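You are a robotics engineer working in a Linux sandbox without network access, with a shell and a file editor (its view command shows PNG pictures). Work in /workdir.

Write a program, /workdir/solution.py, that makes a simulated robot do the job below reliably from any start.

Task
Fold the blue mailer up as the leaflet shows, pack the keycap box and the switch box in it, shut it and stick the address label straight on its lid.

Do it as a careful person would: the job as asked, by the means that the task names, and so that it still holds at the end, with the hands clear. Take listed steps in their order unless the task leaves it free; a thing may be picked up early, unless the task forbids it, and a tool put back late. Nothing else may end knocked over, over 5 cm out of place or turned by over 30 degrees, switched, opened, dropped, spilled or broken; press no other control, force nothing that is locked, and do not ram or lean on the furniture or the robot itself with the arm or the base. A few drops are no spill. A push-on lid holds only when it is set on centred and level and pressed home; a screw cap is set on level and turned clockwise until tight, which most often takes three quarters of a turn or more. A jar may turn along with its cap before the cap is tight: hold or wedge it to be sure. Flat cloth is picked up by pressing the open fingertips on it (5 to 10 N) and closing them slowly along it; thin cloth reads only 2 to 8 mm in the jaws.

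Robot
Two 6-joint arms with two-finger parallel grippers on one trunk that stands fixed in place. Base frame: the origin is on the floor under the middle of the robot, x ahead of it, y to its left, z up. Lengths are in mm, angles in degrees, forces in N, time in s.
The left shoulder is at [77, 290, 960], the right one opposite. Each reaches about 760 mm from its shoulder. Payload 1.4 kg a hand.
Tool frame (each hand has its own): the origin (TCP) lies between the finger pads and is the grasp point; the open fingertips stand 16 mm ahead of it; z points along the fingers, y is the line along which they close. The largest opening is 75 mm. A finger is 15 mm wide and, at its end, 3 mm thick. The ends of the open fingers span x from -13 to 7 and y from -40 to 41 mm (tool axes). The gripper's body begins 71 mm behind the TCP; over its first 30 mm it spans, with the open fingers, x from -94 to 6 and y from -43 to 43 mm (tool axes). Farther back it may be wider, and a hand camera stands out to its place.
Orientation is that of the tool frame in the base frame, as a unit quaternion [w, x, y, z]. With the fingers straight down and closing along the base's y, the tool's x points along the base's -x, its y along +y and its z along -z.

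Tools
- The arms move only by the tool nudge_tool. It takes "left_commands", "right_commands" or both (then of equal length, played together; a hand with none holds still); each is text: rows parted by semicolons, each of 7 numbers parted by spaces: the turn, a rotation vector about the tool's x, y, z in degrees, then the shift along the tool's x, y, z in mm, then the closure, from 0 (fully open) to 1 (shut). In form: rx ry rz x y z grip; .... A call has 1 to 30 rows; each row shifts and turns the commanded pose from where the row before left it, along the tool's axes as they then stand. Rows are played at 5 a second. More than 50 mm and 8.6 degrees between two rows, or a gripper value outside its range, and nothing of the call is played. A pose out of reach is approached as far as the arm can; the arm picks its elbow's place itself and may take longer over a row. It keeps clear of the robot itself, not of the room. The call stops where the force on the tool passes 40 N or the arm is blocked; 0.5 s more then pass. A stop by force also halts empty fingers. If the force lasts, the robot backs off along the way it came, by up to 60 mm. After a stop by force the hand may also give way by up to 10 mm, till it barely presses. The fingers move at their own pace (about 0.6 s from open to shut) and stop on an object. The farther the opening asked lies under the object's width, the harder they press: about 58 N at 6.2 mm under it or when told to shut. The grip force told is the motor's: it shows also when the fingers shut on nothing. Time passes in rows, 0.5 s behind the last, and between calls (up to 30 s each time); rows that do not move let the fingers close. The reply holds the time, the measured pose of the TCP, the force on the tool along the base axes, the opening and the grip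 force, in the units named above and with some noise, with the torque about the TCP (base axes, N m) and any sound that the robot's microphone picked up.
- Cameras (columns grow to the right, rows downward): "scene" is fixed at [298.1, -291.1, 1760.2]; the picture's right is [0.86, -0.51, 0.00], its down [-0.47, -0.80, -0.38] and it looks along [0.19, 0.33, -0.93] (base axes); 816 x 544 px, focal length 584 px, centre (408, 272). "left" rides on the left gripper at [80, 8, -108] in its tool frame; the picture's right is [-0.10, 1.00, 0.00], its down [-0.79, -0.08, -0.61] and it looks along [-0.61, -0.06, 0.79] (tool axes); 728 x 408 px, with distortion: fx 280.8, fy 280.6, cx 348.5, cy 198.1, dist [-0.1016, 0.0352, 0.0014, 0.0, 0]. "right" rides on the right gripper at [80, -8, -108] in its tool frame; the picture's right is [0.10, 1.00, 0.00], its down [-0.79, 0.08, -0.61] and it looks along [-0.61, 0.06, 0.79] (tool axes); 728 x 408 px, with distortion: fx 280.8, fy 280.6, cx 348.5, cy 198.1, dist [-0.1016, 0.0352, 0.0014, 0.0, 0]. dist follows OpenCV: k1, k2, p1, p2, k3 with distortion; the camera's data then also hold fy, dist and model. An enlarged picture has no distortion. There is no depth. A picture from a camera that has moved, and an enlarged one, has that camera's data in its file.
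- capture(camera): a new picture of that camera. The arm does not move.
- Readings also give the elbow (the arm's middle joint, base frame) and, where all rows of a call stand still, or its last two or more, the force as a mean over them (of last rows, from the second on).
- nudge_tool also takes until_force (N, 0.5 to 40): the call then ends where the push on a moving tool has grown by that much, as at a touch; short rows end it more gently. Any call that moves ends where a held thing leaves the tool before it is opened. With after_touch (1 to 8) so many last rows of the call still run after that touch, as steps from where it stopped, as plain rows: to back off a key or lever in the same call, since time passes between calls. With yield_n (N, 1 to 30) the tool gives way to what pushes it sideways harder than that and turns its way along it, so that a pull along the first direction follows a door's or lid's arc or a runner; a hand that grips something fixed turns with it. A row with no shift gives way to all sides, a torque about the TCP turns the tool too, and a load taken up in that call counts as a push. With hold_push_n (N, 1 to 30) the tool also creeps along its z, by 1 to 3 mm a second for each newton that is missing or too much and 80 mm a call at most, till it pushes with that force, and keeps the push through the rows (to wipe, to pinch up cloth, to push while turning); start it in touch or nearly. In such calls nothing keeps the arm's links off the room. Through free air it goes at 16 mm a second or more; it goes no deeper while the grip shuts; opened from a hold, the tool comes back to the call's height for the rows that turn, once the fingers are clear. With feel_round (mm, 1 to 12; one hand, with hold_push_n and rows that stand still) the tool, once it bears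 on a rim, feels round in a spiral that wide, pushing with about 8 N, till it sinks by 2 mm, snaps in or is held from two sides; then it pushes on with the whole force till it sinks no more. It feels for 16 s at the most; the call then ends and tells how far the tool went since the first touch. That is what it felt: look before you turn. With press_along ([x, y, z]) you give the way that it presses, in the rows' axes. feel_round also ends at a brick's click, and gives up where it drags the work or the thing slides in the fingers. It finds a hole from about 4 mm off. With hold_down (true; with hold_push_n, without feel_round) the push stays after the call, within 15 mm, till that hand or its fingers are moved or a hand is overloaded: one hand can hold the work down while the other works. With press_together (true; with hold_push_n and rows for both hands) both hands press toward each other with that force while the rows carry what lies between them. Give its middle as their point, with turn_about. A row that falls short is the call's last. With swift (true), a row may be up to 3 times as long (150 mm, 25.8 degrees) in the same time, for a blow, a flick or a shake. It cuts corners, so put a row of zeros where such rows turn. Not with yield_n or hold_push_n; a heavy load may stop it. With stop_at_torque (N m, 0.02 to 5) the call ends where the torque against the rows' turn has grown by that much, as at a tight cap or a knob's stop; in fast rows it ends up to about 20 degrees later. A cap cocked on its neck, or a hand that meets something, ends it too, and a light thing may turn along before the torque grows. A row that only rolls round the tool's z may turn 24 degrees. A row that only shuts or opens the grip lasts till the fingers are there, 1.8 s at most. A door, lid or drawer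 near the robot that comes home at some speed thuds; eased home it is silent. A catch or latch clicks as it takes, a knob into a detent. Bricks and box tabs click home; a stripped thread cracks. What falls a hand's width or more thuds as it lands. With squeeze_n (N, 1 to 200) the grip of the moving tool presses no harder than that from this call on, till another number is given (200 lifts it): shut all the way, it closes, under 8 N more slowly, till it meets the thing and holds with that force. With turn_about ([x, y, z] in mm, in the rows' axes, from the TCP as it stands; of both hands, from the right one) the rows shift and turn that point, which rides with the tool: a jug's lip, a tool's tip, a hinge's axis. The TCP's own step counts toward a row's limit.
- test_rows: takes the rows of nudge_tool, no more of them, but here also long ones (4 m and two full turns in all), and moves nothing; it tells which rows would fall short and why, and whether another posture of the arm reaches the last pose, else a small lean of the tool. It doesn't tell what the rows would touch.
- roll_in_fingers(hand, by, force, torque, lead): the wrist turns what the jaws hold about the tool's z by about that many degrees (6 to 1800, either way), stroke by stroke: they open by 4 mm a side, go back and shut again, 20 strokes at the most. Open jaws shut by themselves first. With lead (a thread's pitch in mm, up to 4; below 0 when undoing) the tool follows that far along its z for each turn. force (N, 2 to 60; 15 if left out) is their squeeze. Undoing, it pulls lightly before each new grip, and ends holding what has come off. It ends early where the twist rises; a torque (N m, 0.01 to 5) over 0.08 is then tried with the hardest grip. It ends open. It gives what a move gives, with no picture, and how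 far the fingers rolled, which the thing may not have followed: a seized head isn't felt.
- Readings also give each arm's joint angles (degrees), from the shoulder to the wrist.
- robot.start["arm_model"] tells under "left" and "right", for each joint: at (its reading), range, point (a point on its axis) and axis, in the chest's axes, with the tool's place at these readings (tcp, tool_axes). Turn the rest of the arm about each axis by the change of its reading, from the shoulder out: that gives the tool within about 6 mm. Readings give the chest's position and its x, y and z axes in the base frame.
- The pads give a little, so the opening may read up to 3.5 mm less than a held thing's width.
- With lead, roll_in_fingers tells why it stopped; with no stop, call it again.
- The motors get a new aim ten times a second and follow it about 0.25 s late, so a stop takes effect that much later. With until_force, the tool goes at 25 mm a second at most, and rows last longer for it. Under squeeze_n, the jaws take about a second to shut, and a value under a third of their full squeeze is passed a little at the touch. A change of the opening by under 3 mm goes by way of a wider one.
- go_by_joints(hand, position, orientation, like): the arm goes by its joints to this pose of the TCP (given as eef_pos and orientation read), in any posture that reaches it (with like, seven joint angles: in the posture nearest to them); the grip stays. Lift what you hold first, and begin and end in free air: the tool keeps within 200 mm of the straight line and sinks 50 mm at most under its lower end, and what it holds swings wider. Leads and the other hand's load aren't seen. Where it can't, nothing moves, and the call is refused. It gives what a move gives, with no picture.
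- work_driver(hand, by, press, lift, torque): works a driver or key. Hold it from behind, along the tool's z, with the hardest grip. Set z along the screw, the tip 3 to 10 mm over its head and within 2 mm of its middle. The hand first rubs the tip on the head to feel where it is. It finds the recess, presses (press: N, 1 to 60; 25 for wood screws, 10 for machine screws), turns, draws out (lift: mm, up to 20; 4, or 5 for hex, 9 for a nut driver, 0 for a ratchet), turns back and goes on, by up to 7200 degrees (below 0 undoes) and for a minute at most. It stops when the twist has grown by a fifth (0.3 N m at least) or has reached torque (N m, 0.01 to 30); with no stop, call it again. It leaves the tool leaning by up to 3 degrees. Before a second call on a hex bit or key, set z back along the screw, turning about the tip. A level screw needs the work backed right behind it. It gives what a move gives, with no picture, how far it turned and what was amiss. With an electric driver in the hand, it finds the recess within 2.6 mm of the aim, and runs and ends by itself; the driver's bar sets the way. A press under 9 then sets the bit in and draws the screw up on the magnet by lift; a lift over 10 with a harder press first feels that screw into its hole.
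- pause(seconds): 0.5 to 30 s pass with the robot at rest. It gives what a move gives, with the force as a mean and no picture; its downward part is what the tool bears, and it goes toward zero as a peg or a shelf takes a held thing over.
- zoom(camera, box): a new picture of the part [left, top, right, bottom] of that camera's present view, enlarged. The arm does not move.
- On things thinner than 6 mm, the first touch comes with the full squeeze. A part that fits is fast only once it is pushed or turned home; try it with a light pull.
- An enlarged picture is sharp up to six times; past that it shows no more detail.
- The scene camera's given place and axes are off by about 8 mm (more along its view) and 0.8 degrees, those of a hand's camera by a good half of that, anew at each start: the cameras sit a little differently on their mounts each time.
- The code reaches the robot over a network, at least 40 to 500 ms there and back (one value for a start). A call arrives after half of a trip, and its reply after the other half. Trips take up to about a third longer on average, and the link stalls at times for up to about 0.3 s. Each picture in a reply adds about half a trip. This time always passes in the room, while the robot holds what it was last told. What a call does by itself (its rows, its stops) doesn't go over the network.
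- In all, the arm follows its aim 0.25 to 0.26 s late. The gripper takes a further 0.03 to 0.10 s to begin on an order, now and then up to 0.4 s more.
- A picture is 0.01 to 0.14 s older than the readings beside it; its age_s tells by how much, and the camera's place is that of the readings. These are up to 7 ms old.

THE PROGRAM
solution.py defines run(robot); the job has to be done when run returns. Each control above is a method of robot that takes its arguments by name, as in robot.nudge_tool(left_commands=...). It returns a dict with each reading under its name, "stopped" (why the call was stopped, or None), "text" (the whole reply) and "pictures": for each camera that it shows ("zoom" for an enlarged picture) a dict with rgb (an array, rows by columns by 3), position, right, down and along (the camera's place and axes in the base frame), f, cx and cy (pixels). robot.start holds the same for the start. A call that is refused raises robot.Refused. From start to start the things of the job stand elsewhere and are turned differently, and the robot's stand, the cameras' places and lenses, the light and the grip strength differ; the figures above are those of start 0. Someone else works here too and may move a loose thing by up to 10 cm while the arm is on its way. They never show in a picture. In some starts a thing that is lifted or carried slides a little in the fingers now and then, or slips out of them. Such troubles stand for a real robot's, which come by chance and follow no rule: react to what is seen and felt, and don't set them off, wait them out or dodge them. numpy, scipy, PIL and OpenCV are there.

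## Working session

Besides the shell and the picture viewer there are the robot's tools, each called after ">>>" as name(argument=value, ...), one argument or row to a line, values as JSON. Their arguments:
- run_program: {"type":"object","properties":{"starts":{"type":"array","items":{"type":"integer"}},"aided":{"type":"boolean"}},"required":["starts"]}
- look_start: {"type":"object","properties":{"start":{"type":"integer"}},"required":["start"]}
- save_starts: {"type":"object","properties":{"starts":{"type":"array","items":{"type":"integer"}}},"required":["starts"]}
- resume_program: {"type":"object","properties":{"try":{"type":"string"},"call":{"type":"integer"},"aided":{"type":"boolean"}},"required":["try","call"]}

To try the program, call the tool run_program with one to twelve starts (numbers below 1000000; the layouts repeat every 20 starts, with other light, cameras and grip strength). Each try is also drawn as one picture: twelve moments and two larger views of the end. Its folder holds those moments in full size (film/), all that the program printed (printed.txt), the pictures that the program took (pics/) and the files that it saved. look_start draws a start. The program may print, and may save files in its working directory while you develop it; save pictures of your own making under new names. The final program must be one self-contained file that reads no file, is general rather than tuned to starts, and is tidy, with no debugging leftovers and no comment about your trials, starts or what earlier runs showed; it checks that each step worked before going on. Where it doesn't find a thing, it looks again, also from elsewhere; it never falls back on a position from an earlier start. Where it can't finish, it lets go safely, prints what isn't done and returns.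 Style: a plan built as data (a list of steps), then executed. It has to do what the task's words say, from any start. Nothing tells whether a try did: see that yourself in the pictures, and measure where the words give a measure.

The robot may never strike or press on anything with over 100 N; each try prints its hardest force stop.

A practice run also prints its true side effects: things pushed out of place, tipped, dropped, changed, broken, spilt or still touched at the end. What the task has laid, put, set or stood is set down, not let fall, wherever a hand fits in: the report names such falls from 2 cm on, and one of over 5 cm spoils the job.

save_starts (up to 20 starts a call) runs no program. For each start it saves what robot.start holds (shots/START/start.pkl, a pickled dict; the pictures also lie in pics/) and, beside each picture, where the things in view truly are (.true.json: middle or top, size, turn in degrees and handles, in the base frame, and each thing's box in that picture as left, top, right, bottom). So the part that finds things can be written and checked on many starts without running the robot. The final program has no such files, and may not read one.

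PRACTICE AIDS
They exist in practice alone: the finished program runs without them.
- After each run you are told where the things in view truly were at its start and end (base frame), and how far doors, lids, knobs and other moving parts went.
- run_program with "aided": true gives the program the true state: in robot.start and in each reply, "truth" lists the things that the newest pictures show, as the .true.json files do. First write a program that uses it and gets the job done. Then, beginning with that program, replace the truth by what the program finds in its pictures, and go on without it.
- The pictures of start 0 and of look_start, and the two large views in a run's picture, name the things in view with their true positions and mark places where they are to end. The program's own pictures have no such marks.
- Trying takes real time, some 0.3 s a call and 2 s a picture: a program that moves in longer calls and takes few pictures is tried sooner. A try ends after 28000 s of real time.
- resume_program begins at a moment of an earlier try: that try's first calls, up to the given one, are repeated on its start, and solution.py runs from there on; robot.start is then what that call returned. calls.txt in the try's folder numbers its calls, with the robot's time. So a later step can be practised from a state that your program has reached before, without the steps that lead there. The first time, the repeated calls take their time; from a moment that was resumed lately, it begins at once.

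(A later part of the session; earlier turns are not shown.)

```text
truly, at the start (base frame, mm): blue mailer middle [345.0, 106.0, 741.0], turned -128.0 degrees; keycap box middle [542.0, 237.0, 748.0], turned 1.0 degrees; blue mailer inside top [348.0, 104.0, 743.0], turned -128.0 degrees; switch box middle [242.0, -207.0, 748.0], turned -69.0 degrees; address label middle [375.0, -178.0, 815.0], turned -120.0 degrees; blue mailer left front ear middle [345.0, 232.0, 741.0], turned to -0.0 degrees (shut 90.0, open 0.0); blue mailer right back ear middle [346.0, -20.0, 741.0], turned to 0.0 degrees (shut 90.0, open 0.0); blue mailer left outer wall middle [412.0, 192.0, 741.0], turned to -0.0 degrees (shut 90.0, open 0.0); blue mailer front wall middle [283.0, 154.0, 741.0], turned to 0.0 degrees (shut 90.0, open 0.0); blue mailer right inner wall middle [240.0, -29.0, 741.0], turned to -0.0 degrees (shut 90.0, open 0.0); blue mailer right wall top middle [259.0, -5.0, 741.0], turned to -0.0 degrees (shut 90.0, open 0.0); blue mailer left wall top middle [432.0, 217.0, 741.0], turned to -0.0 degrees (shut 90.0, open 0.0); blue mailer right lid wing middle [414.0, -61.0, 741.0], turned to 0.0 degrees (shut 90.0, open 0.0); blue mailer right outer wall middle [278.0, 20.0, 741.0], turned to -0.0 degrees (shut 90.0, open 0.0); label feeder middle [413.0, -200.0, 777.0], turned -120.0 degrees; blue mailer left inner wall middle [451.0, 241.0, 741.0], turned to -0.0 degrees (shut 90.0, open 0.0)
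truly, at the end (base frame, mm): blue mailer middle [377.0, 39.0, 741.0], turned -51.0 degrees; address label middle [390.0, 26.0, 798.0], turned -51.0 degrees; blue plug middle [341.0, 414.0, 748.0], turned 90.0 degrees; red plug middle [293.0, 414.0, 748.0], turned 90.0 degrees; yellow plug middle [245.0, 438.0, 748.0], turned 90.0 degrees; green plug middle [197.0, 438.0, 748.0], turned 90.0 degrees; chip heat sink middle [445.0, -445.0, 748.0], turned -90.0 degrees; processor middle [445.0, -515.0, 757.0], turned -90.0 degrees; label feeder middle [413.0, -200.0, 777.0], turned -120.0 degrees; processor rest middle [445.0, -515.0, 747.0], turned -90.0 degrees; blue mailer left wall top middle [329.0, 99.0, 799.0], turned to 80.6 degrees (shut 90.0, open 0.0); cooler fan middle [555.0, -425.0, 747.0], turned -90.0 degrees; blue mailer left outer wall middle [327.0, 101.0, 770.0], turned to 89.6 degrees (shut 90.0, open 0.0); processor cooler middle [555.0, -515.0, 761.0], turned -90.0 degrees; blue mailer left inner wall middle [332.0, 96.0, 772.0], turned to 98.6 degrees (shut 90.0, open 0.0); blue mailer left lid wing middle [336.0, 92.0, 776.0], turned to 93.8 degrees (shut 90.0, open 0.0)
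truly, parts that move: blue mailer left front ear turns from 90 (shut) to 0 (open) degrees: -0 at the start, -28.4 to 165.9 on the way, 89.4 at the end; blue mailer right back ear turns from 90 (shut) to 0 (open) degrees: 0 at the start, -6.1 to 157 on the way, 89.6 at the end; blue mailer left outer wall turns from 90 (shut) to 0 (open) degrees: -0 at the start, -0 to 90.9 on the way, 89.6 at the end; blue mailer front wall turns from 90 (shut) to 0 (open) degrees: 0 at the start, 0 to 147.1 on the way, 89 at the end; blue mailer right inner wall turns from 90 (shut) to 0 (open) degrees: -0 at the start, -0 to 111.5 on the way, 95.2 at the end; blue mailer right wall top turns from 90 (shut) to 0 (open) degrees: -0 at the start, -0.1 to 91.1 on the way, 84.1 at the end; blue mailer left wall top turns from 90 (shut) to 0 (open) degrees: -0 at the start, -0 to 90.9 on the way, 80.6 at the end; blue mailer right lid wing turns from 90 (shut) to 0 (open) degrees: 0 at the start, -1.7 to 167.4 on the way, 93.9 at the end
Could not lift the lid: there is no room on the table for this.
Could not lift the lid: there is no room on the table for this.
Could not lift the lid: there is no room on the table for this.
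Could not lift the lid: there is no room on the table for this.
Could not fold the left ears in: an ear sprang back.
Could not fold the right ears in: an ear sprang back.
Could not fold the right wing in: the flap caught on something.
Could not fold the left wing in: the wing sprang back.
Could not shut the lid: the lid isn't shut.
Done: the mailer is folded, packed, shut and labelled.

start 129: the program ran to its end; ended at 1233 s after 661 calls; force stops 0; side effects: none; picture: runs/138_start129/film.png
truly, at the start (base frame, mm): blue mailer middle [317.0, 11.0, 741.0], turned -77.0 degrees; keycap box middle [559.0, 189.0, 748.0], turned 117.0 degrees; blue mailer inside top [321.0, 12.0, 743.0], turned -77.0 degrees; switch box middle [251.0, -333.0, 748.0], turned 101.0 degrees; address label middle [383.0, -243.0, 815.0], turned -101.0 degrees; label feeder middle [425.0, -252.0, 777.0], turned -101.0 degrees; blue mailer right inner wall middle [355.0, -157.0, 741.0], turned to -0.0 degrees (shut 90.0, open 0.0); blue mailer right wall top middle [348.0, -127.0, 741.0], turned to -0.0 degrees (shut 90.0, open 0.0); blue mailer left front ear middle [220.0, 90.0, 741.0], turned to -0.0 degrees (shut 90.0, open 0.0); blue mailer right outer wall middle [341.0, -96.0, 741.0], turned to -0.0 degrees (shut 90.0, open 0.0); blue mailer left outer wall middle [293.0, 117.0, 741.0], turned to -0.0 degrees (shut 90.0, open 0.0); blue mailer front wall middle [241.0, -7.0, 741.0], turned to 0.0 degrees (shut 90.0, open 0.0); blue mailer right front ear middle [264.0, -103.0, 741.0], turned to -0.0 degrees (shut 90.0, open 0.0); blue mailer left wall top middle [286.0, 148.0, 741.0], turned to -0.0 degrees (shut 90.0, open 0.0); blue mailer left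 inner wall middle [279.0, 178.0, 741.0], turned to -0.0 degrees (shut 90.0, open 0.0); blue mailer right back ear middle [415.0, -69.0, 741.0], turned to 0.0 degrees (shut 90.0, open 0.0)
truly, at the end (base frame, mm): blue mailer middle [384.0, 73.0, 741.0], turned -41.0 degrees; address label middle [396.0, 63.0, 800.0], turned -41.0 degrees; label feeder middle [425.0, -252.0, 777.0], turned -101.0 degrees; chip heat sink middle [445.0, -545.0, 748.0], turned -90.0 degrees; processor middle [445.0, -615.0, 757.0], turned -90.0 degrees; processor rest middle [445.0, -615.0, 747.0], turned -90.0 degrees; green plug middle [197.0, 338.0, 748.0], turned 90.0 degrees; cooler fan middle [555.0, -525.0, 747.0], turned -90.0 degrees; yellow plug middle [245.0, 338.0, 748.0], turned 90.0 degrees; processor cooler middle [555.0, -615.0, 761.0], turned -90.0 degrees; red plug middle [293.0, 314.0, 748.0], turned 90.0 degrees; beeper middle [625.0, -525.0, 746.0], turned -90.0 degrees
truly, parts that move: blue mailer right inner wall turns from 90 (shut) to 0 (open) degrees: -0 at the start, -0 to 110 on the way, 93.6 at the end; blue mailer right wall top turns from 90 (shut) to 0 (open) degrees: -0 at the start, -0 to 97.5 on the way, 85.7 at the end; blue mailer left front ear turns from 90 (shut) to 0 (open) degrees: -0 at the start, -16.2 to 164.5 on the way, 89.5 at the end; blue mailer right outer wall turns from 90 (shut) to 0 (open) degrees: -0 at the start, -0 to 90.5 on the way, 89.5 at the end; blue mailer left outer wall turns from 90 (shut) to 0 (open) degrees: -0 at the start, -2.4 to 92.1 on the way, 89.6 at the end; blue mailer front wall turns from 90 (shut) to 0 (open) degrees: 0 at the start, 0 to 142.2 on the way, 86.6 at the end; blue mailer right front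 ear turns from 90 (shut) to 0 (open) degrees: -0 at the start, -16.2 to 164 on the way, 89.5 at the end; blue mailer left wall top turns from 90 (shut) to 0 (open) degrees: -0 at the start, -0 to 93.3 on the way, 81.9 at the end
Could not pack the keycap box: the left arm was stopped (out of reach).
Could not pack the switch box: the mailer isn't where it was.
Could not pack the switch box: row 8 steps farther than a row can; nothing moved.
Could not pack the switch box: the left arm was stopped (out of reach).
Could not fold the right wing in: the flap caught on something.
Could not fold the left wing in: the wing sprang back.
Could not shut the lid: the left arm was stopped (out of reach).
Done: the mailer is folded, packed, shut and labelled.

start 130: the program ran to its end; ended at 935 s after 511 calls; force stops 0; side effects: none; picture: runs/138_start130/film.png
truly, at the start (base frame, mm): blue mailer middle [302.0, 50.0, 741.0], turned -88.0 degrees; keycap box middle [574.0, 261.0, 748.0], turned -105.0 degrees; blue mailer inside top [306.0, 51.0, 743.0], turned -88.0 degrees; switch box middle [386.0, -183.0, 748.0], turned -41.0 degrees; address label middle [466.0, -133.0, 815.0], turned -86.0 degrees; blue mailer front wall middle [224.0, 48.0, 741.0], turned to 0.0 degrees (shut 90.0, open 0.0); blue mailer left front ear middle [222.0, 147.0, 741.0], turned to -0.0 degrees (shut 90.0, open 0.0); blue mailer left outer wall middle [299.0, 159.0, 741.0], turned to -0.0 degrees (shut 90.0, open 0.0); blue mailer left wall top middle [298.0, 191.0, 741.0], turned to -0.0 degrees (shut 90.0, open 0.0); blue mailer back wall middle [381.0, 53.0, 741.0], turned to -0.0 degrees (shut 90.0, open 0.0); blue mailer left back ear middle [377.0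, 152.0, 741.0], turned to 0.0 degrees (shut 90.0, open 0.0); blue mailer left inner wall middle [297.0, 222.0, 741.0], turned to -0.0 degrees (shut 90.0, open 0.0); blue mailer right front ear middle [228.0, -51.0, 741.0], turned to -0.0 degrees (shut 90.0, open 0.0); blue mailer right outer wall middle [305.0, -58.0, 741.0], turned to -0.0 degrees (shut 90.0, open 0.0); blue mailer right back ear middle [383.0, -46.0, 741.0], turned to 0.0 degrees (shut 90.0, open 0.0); blue mailer right wall top middle [306.0, -90.0, 741.0], turned to -0.0 degrees (shut 90.0, open 0.0)
truly, at the end (base frame, mm): blue mailer middle [417.0, 51.0, 741.0], turned -64.0 degrees; address label middle [426.0, 35.0, 798.0], turned -65.0 degrees; red plug middle [343.0, 464.0, 748.0], turned 90.0 degrees; yellow plug middle [295.0, 488.0, 748.0], turned 90.0 degrees; blue plug middle [391.0, 464.0, 748.0], turned 90.0 degrees; green plug middle [247.0, 488.0, 748.0], turned 90.0 degrees; processor middle [495.0, -465.0, 757.0], turned -90.0 degrees; chip heat sink middle [495.0, -395.0, 748.0], turned -90.0 degrees; processor rest middle [495.0, -465.0, 747.0], turned -90.0 degrees; blue mailer left wall top middle [383.0, 120.0, 799.0], turned to 81.5 degrees (shut 90.0, open 0.0); blue mailer left outer wall middle [381.0, 123.0, 770.0], turned to 89.6 degrees (shut 90.0, open 0.0); blue mailer left inner wall middle [385.0, 117.0, 772.0], turned to 97.7 degrees (shut 90.0, open 0.0); blue mailer left lid wing middle [388.0, 112.0, 776.0], turned to 93.9 degrees (shut 90.0, open 0.0); blue mailer left front ear middle [357.0, 108.0, 769.0], turned to 89.4 degrees (shut 90.0, open 0.0); processor cooler middle [605.0, -465.0, 761.0], turned -90.0 degrees; blue mailer lid middle [417.0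, 51.0, 796.0], turned to 91.4 degrees (shut 90.0, open 0.0)
truly, parts that move: blue mailer front wall turns from 90 (shut) to 0 (open) degrees: 0 at the start, 0 to 142 on the way, 89 at the end; blue mailer left front ear turns from 90 (shut) to 0 (open) degrees: -0 at the start, -14.9 to 162 on the way, 89.4 at the end; blue mailer left outer wall turns from 90 (shut) to 0 (open) degrees: -0 at the start, -0 to 91.5 on the way, 89.6 at the end; blue mailer left wall top turns from 90 (shut) to 0 (open) degrees: -0 at the start, -0 to 91.2 on the way, 81.5 at the end; blue mailer back wall turns from 90 (shut) to 0 (open) degrees: -0 at the start, -0.1 to 139.3 on the way, 91.3 at the end; blue mailer left back ear turns from 90 (shut) to 0 (open) degrees: 0 at the start, -0.8 to 161.9 on the way, 89.4 at the end; blue mailer left inner wall turns from 90 (shut) to 0 (open) degrees: -0 at the start, -0 to 110.4 on the way, 97.7 at the end; blue mailer right front ear turns from 90 (shut) to 0 (open) degrees: -0 at the start, -14.9 to 162.7 on the way, 89.4 at the end
Done: the mailer is folded, packed, shut and labelled.

start 131: the program ran to its end; ended at 1052 s after 533 calls; force stops 1, the hardest at 40 N; side effects: none; picture: runs/138_start131/film.png
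truly, at the start (base frame, mm): blue mailer middle [367.0, 11.0, 741.0], turned -82.0 degrees; keycap box middle [489.0, 293.0, 748.0], turned -103.0 degrees; blue mailer inside top [371.0, 11.0, 743.0], turned -82.0 degrees; switch box middle [364.0, -211.0, 750.0], turned 130.0 degrees; address label middle [470.0, -178.0, 815.0], turned -93.0 degrees; blue mailer left front ear middle [278.0, 99.0, 741.0], turned to -0.0 degrees (shut 90.0, open 0.0); blue mailer left wall top middle [349.0, 150.0, 741.0], turned to 0.0 degrees (shut 90.0, open 0.0); blue mailer left outer wall middle [353.0, 119.0, 741.0], turned to -0.0 degrees (shut 90.0, open 0.0); blue mailer left inner wall middle [345.0, 181.0, 741.0], turned to 0.0 degrees (shut 90.0, open 0.0); blue mailer left back ear middle [431.0, 119.0, 741.0], turned to 0.0 degrees (shut 90.0, open 0.0); blue mailer front wall middle [290.0, 0.0, 741.0], turned to 0.0 degrees (shut 90.0, open 0.0); blue mailer back wall middle [446.0, 21.0, 741.0], turned to -0.0 degrees (shut 90.0, open 0.0); blue mailer left lid wing middle [511.0, 120.0, 741.0], turned to 0.0 degrees (shut 90.0, open 0.0); processor middle [495.0, -515.0, 757.0], turned -90.0 degrees; chip heat sink middle [495.0, -445.0, 748.0], turned -90.0 degrees; processor rest middle [495.0, -515.0, 747.0], turned -90.0 degrees
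truly, at the end (base frame, mm): blue mailer middle [426.0, 69.0, 741.0], turned -67.0 degrees; address label middle [437.0, 63.0, 798.0], turned -68.0 degrees; red plug middle [343.0, 414.0, 748.0], turned 90.0 degrees; yellow plug middle [295.0, 438.0, 748.0], turned 90.0 degrees; blue plug middle [391.0, 414.0, 748.0], turned 90.0 degrees; green plug middle [247.0, 438.0, 748.0], turned 90.0 degrees; chip heat sink middle [495.0, -445.0, 748.0], turned -90.0 degrees; processor middle [495.0, -515.0, 757.0], turned -90.0 degrees; blue mailer left wall top middle [396.0, 140.0, 799.0], turned to 83.3 degrees (shut 90.0, open 0.0); processor rest middle [495.0, -515.0, 747.0], turned -90.0 degrees; blue mailer left outer wall middle [395.0, 143.0, 770.0], turned to 89.5 degrees (shut 90.0, open 0.0); blue mailer left back ear middle [425.0, 152.0, 771.0], turned to 89.4 degrees (shut 90.0, open 0.0); blue mailer left inner wall middle [397.0, 137.0, 772.0], turned to 96.0 degrees (shut 90.0, open 0.0); blue mailer left lid wing middle [408.0, 135.0, 775.0], turned to 94.3 degrees (shut 90.0, open 0.0); blue mailer left front ear middle [369.0, 129.0, 769.0], turned to 89.4 degrees (shut 90.0, open 0.0); blue mailer lid middle [433.0, 72.0, 796.0], turned to 98.8 degrees (shut 90.0, open 0.0)
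truly, parts that move: blue mailer left front ear turns from 90 (shut) to 0 (open) degrees: -0 at the start, -16.2 to 162.7 on the way, 89.4 at the end; blue mailer left wall top turns from 90 (shut) to 0 (open) degrees: 0 at the start, 0 to 94.3 on the way, 83.3 at the end; blue mailer left outer wall turns from 90 (shut) to 0 (open) degrees: -0 at the start, -0 to 91.5 on the way, 89.5 at the end; blue mailer left inner wall turns from 90 (shut) to 0 (open) degrees: 0 at the start, 0 to 110.4 on the way, 96 at the end; blue mailer left back ear turns from 90 (shut) to 0 (open) degrees: 0 at the start, -1.1 to 139.7 on the way, 89.4 at the end; blue mailer front wall turns from 90 (shut) to 0 (open) degrees: 0 at the start, 0 to 142.2 on the way, 89.4 at the end; blue mailer back wall turns from 90 (shut) to 0 (open) degrees: -0 at the start, -0.1 to 137.1 on the way, 83.8 at the end; blue mailer left lid wing turns from 90 (shut) to 0 (open) degrees: 0 at the start, -0.8 to 166.9 on the way, 94.3 at the end
Could not pack the keycap box: the keycap box slipped out.
Done: the mailer is folded, packed, shut and labelled.
```

```bash
cd /workdir && python3 - <<'E'
import cv2,numpy as np,glob
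ims=[]
for s in (112,119,122,123,124,125,126,127,128,129,130,131):
    f=sorted(glob.glob(f'runs/138_start{s}/pics/*zoom.png'),key=lambda p:int(p.split('/')[-1].split('_')[0]))[-1]
    im=cv2.resize(cv2.imread(f),(480,320)); cv2.putText(im,str(s),(5,25),0,0.9,(0,0,255),2); ims.append(im)
cv2.imwrite('tmp/a.png',np.vstack([np.hstack(ims[i:i+4]) for i in (0,4,8)]))
E
cmp solution.py <(for f in $(cat src_v11/ORDER); do cat src_v11/$f; done) && echo same
```

```text
same
```

View /workdir/tmp/a.png

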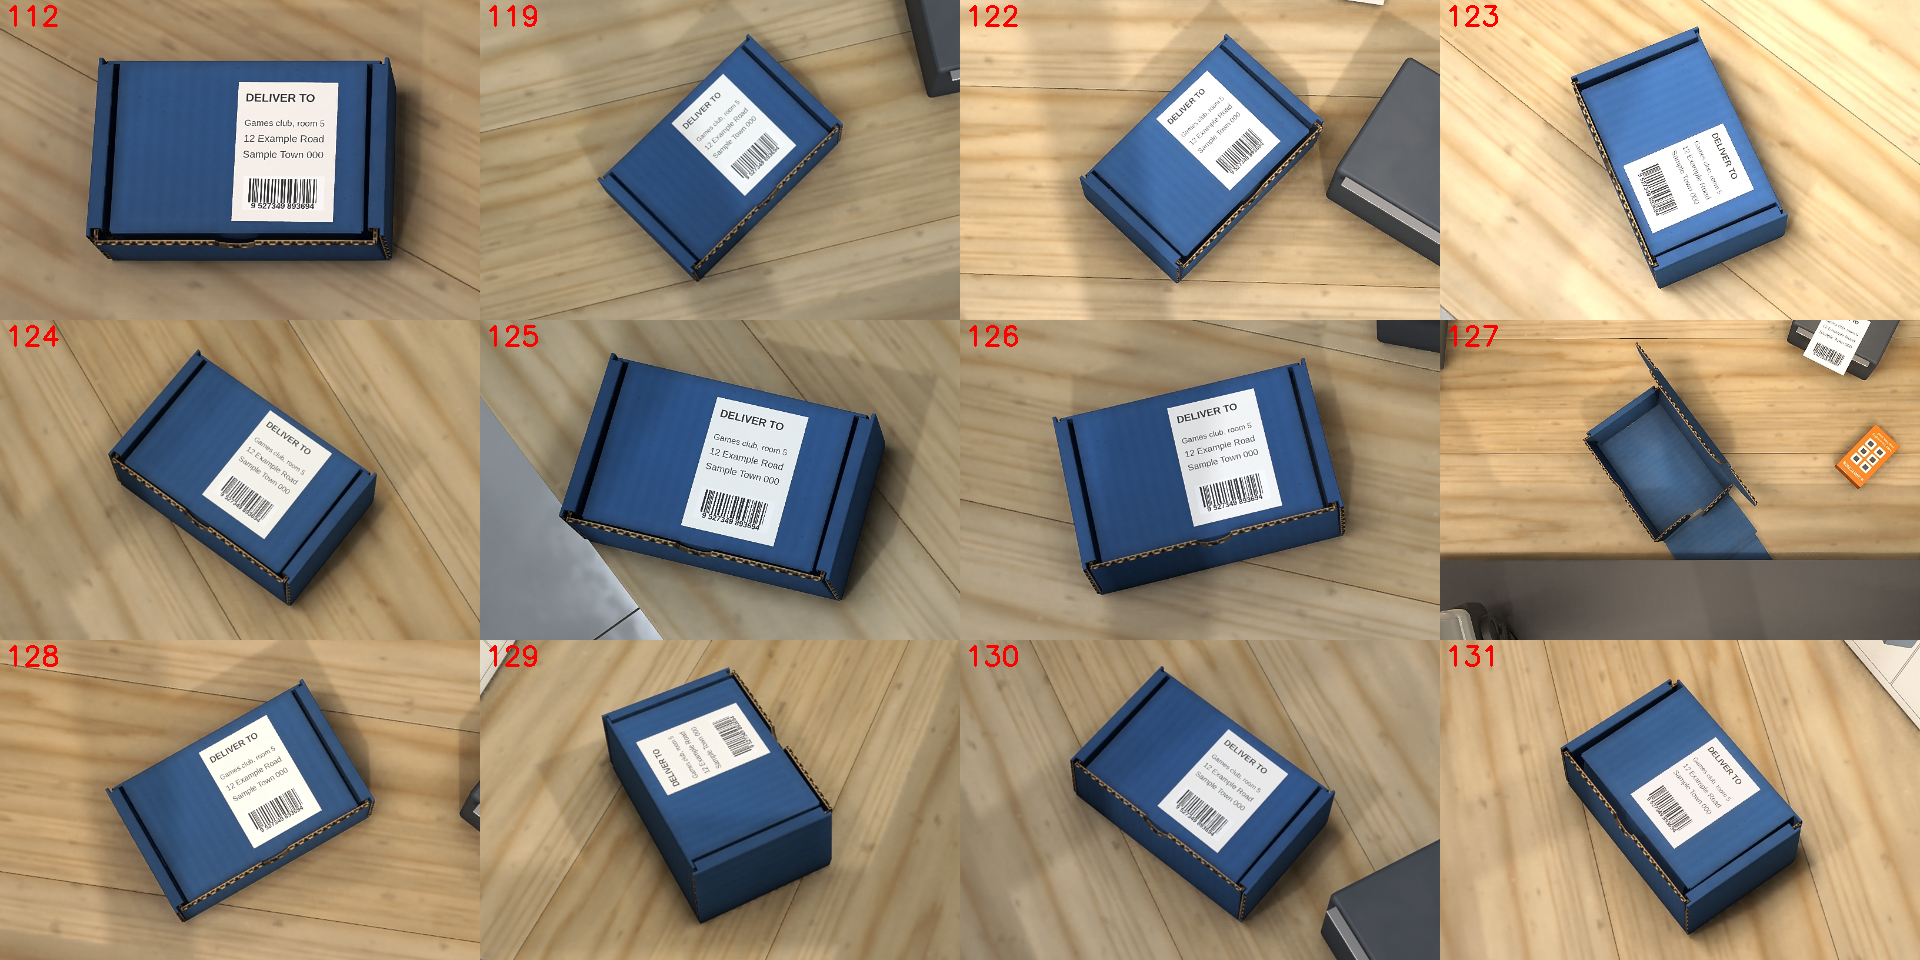

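View /workdir/runs/138_start131/film.png

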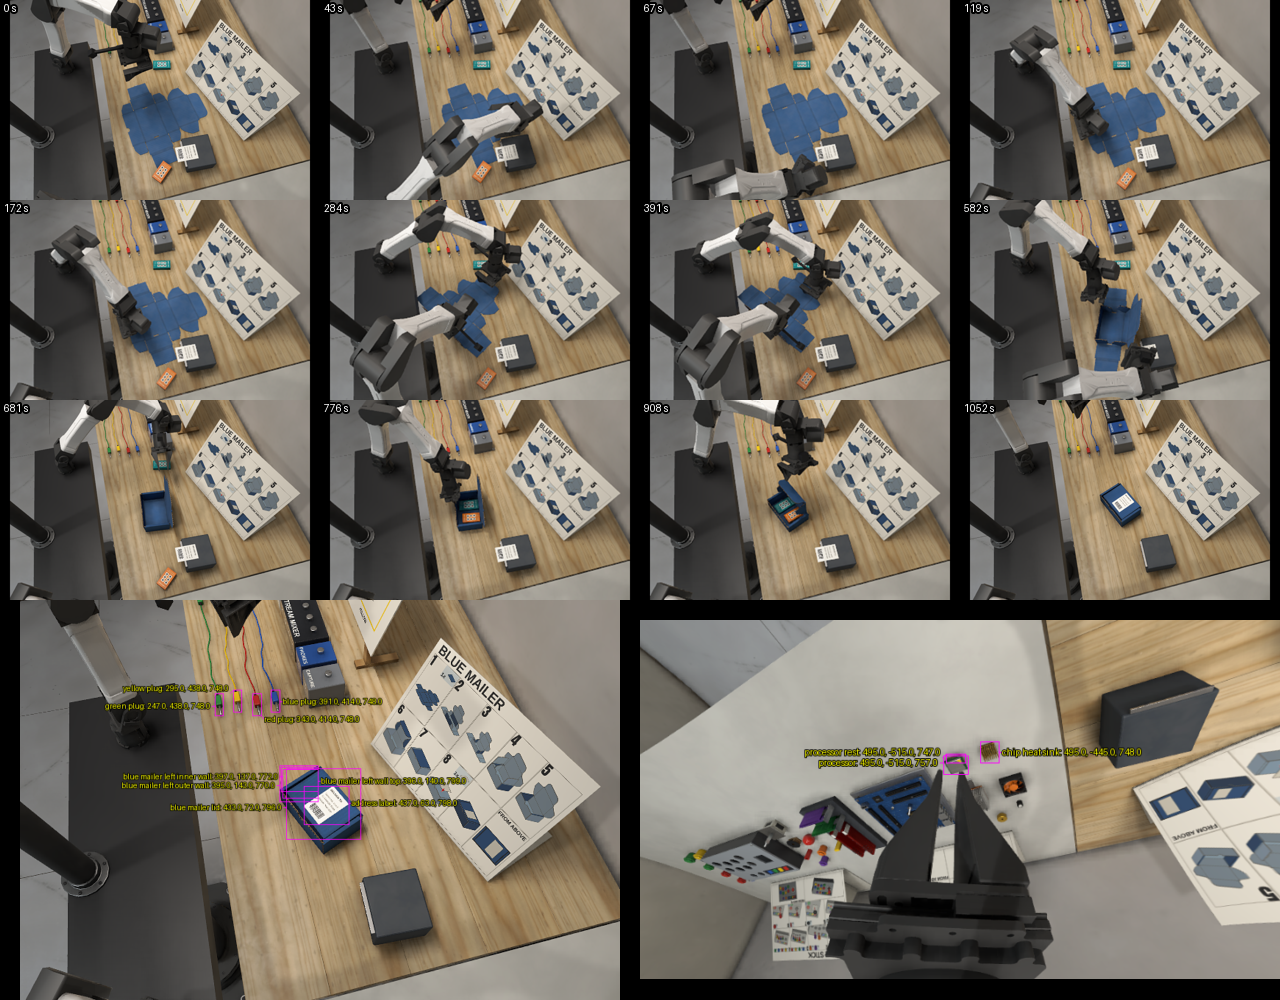

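View /workdir/runs/138_start129/film.png

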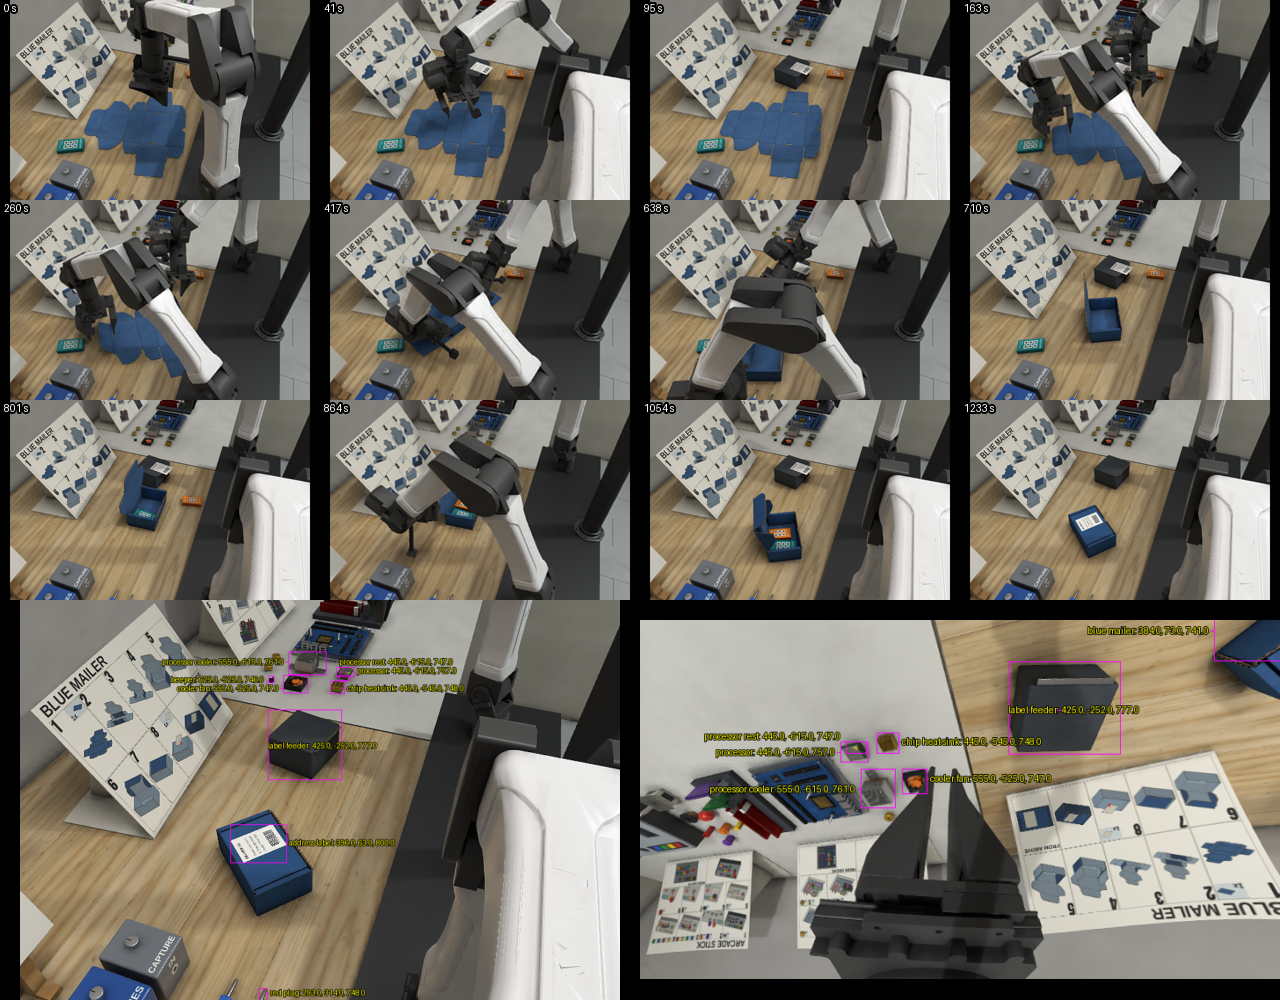

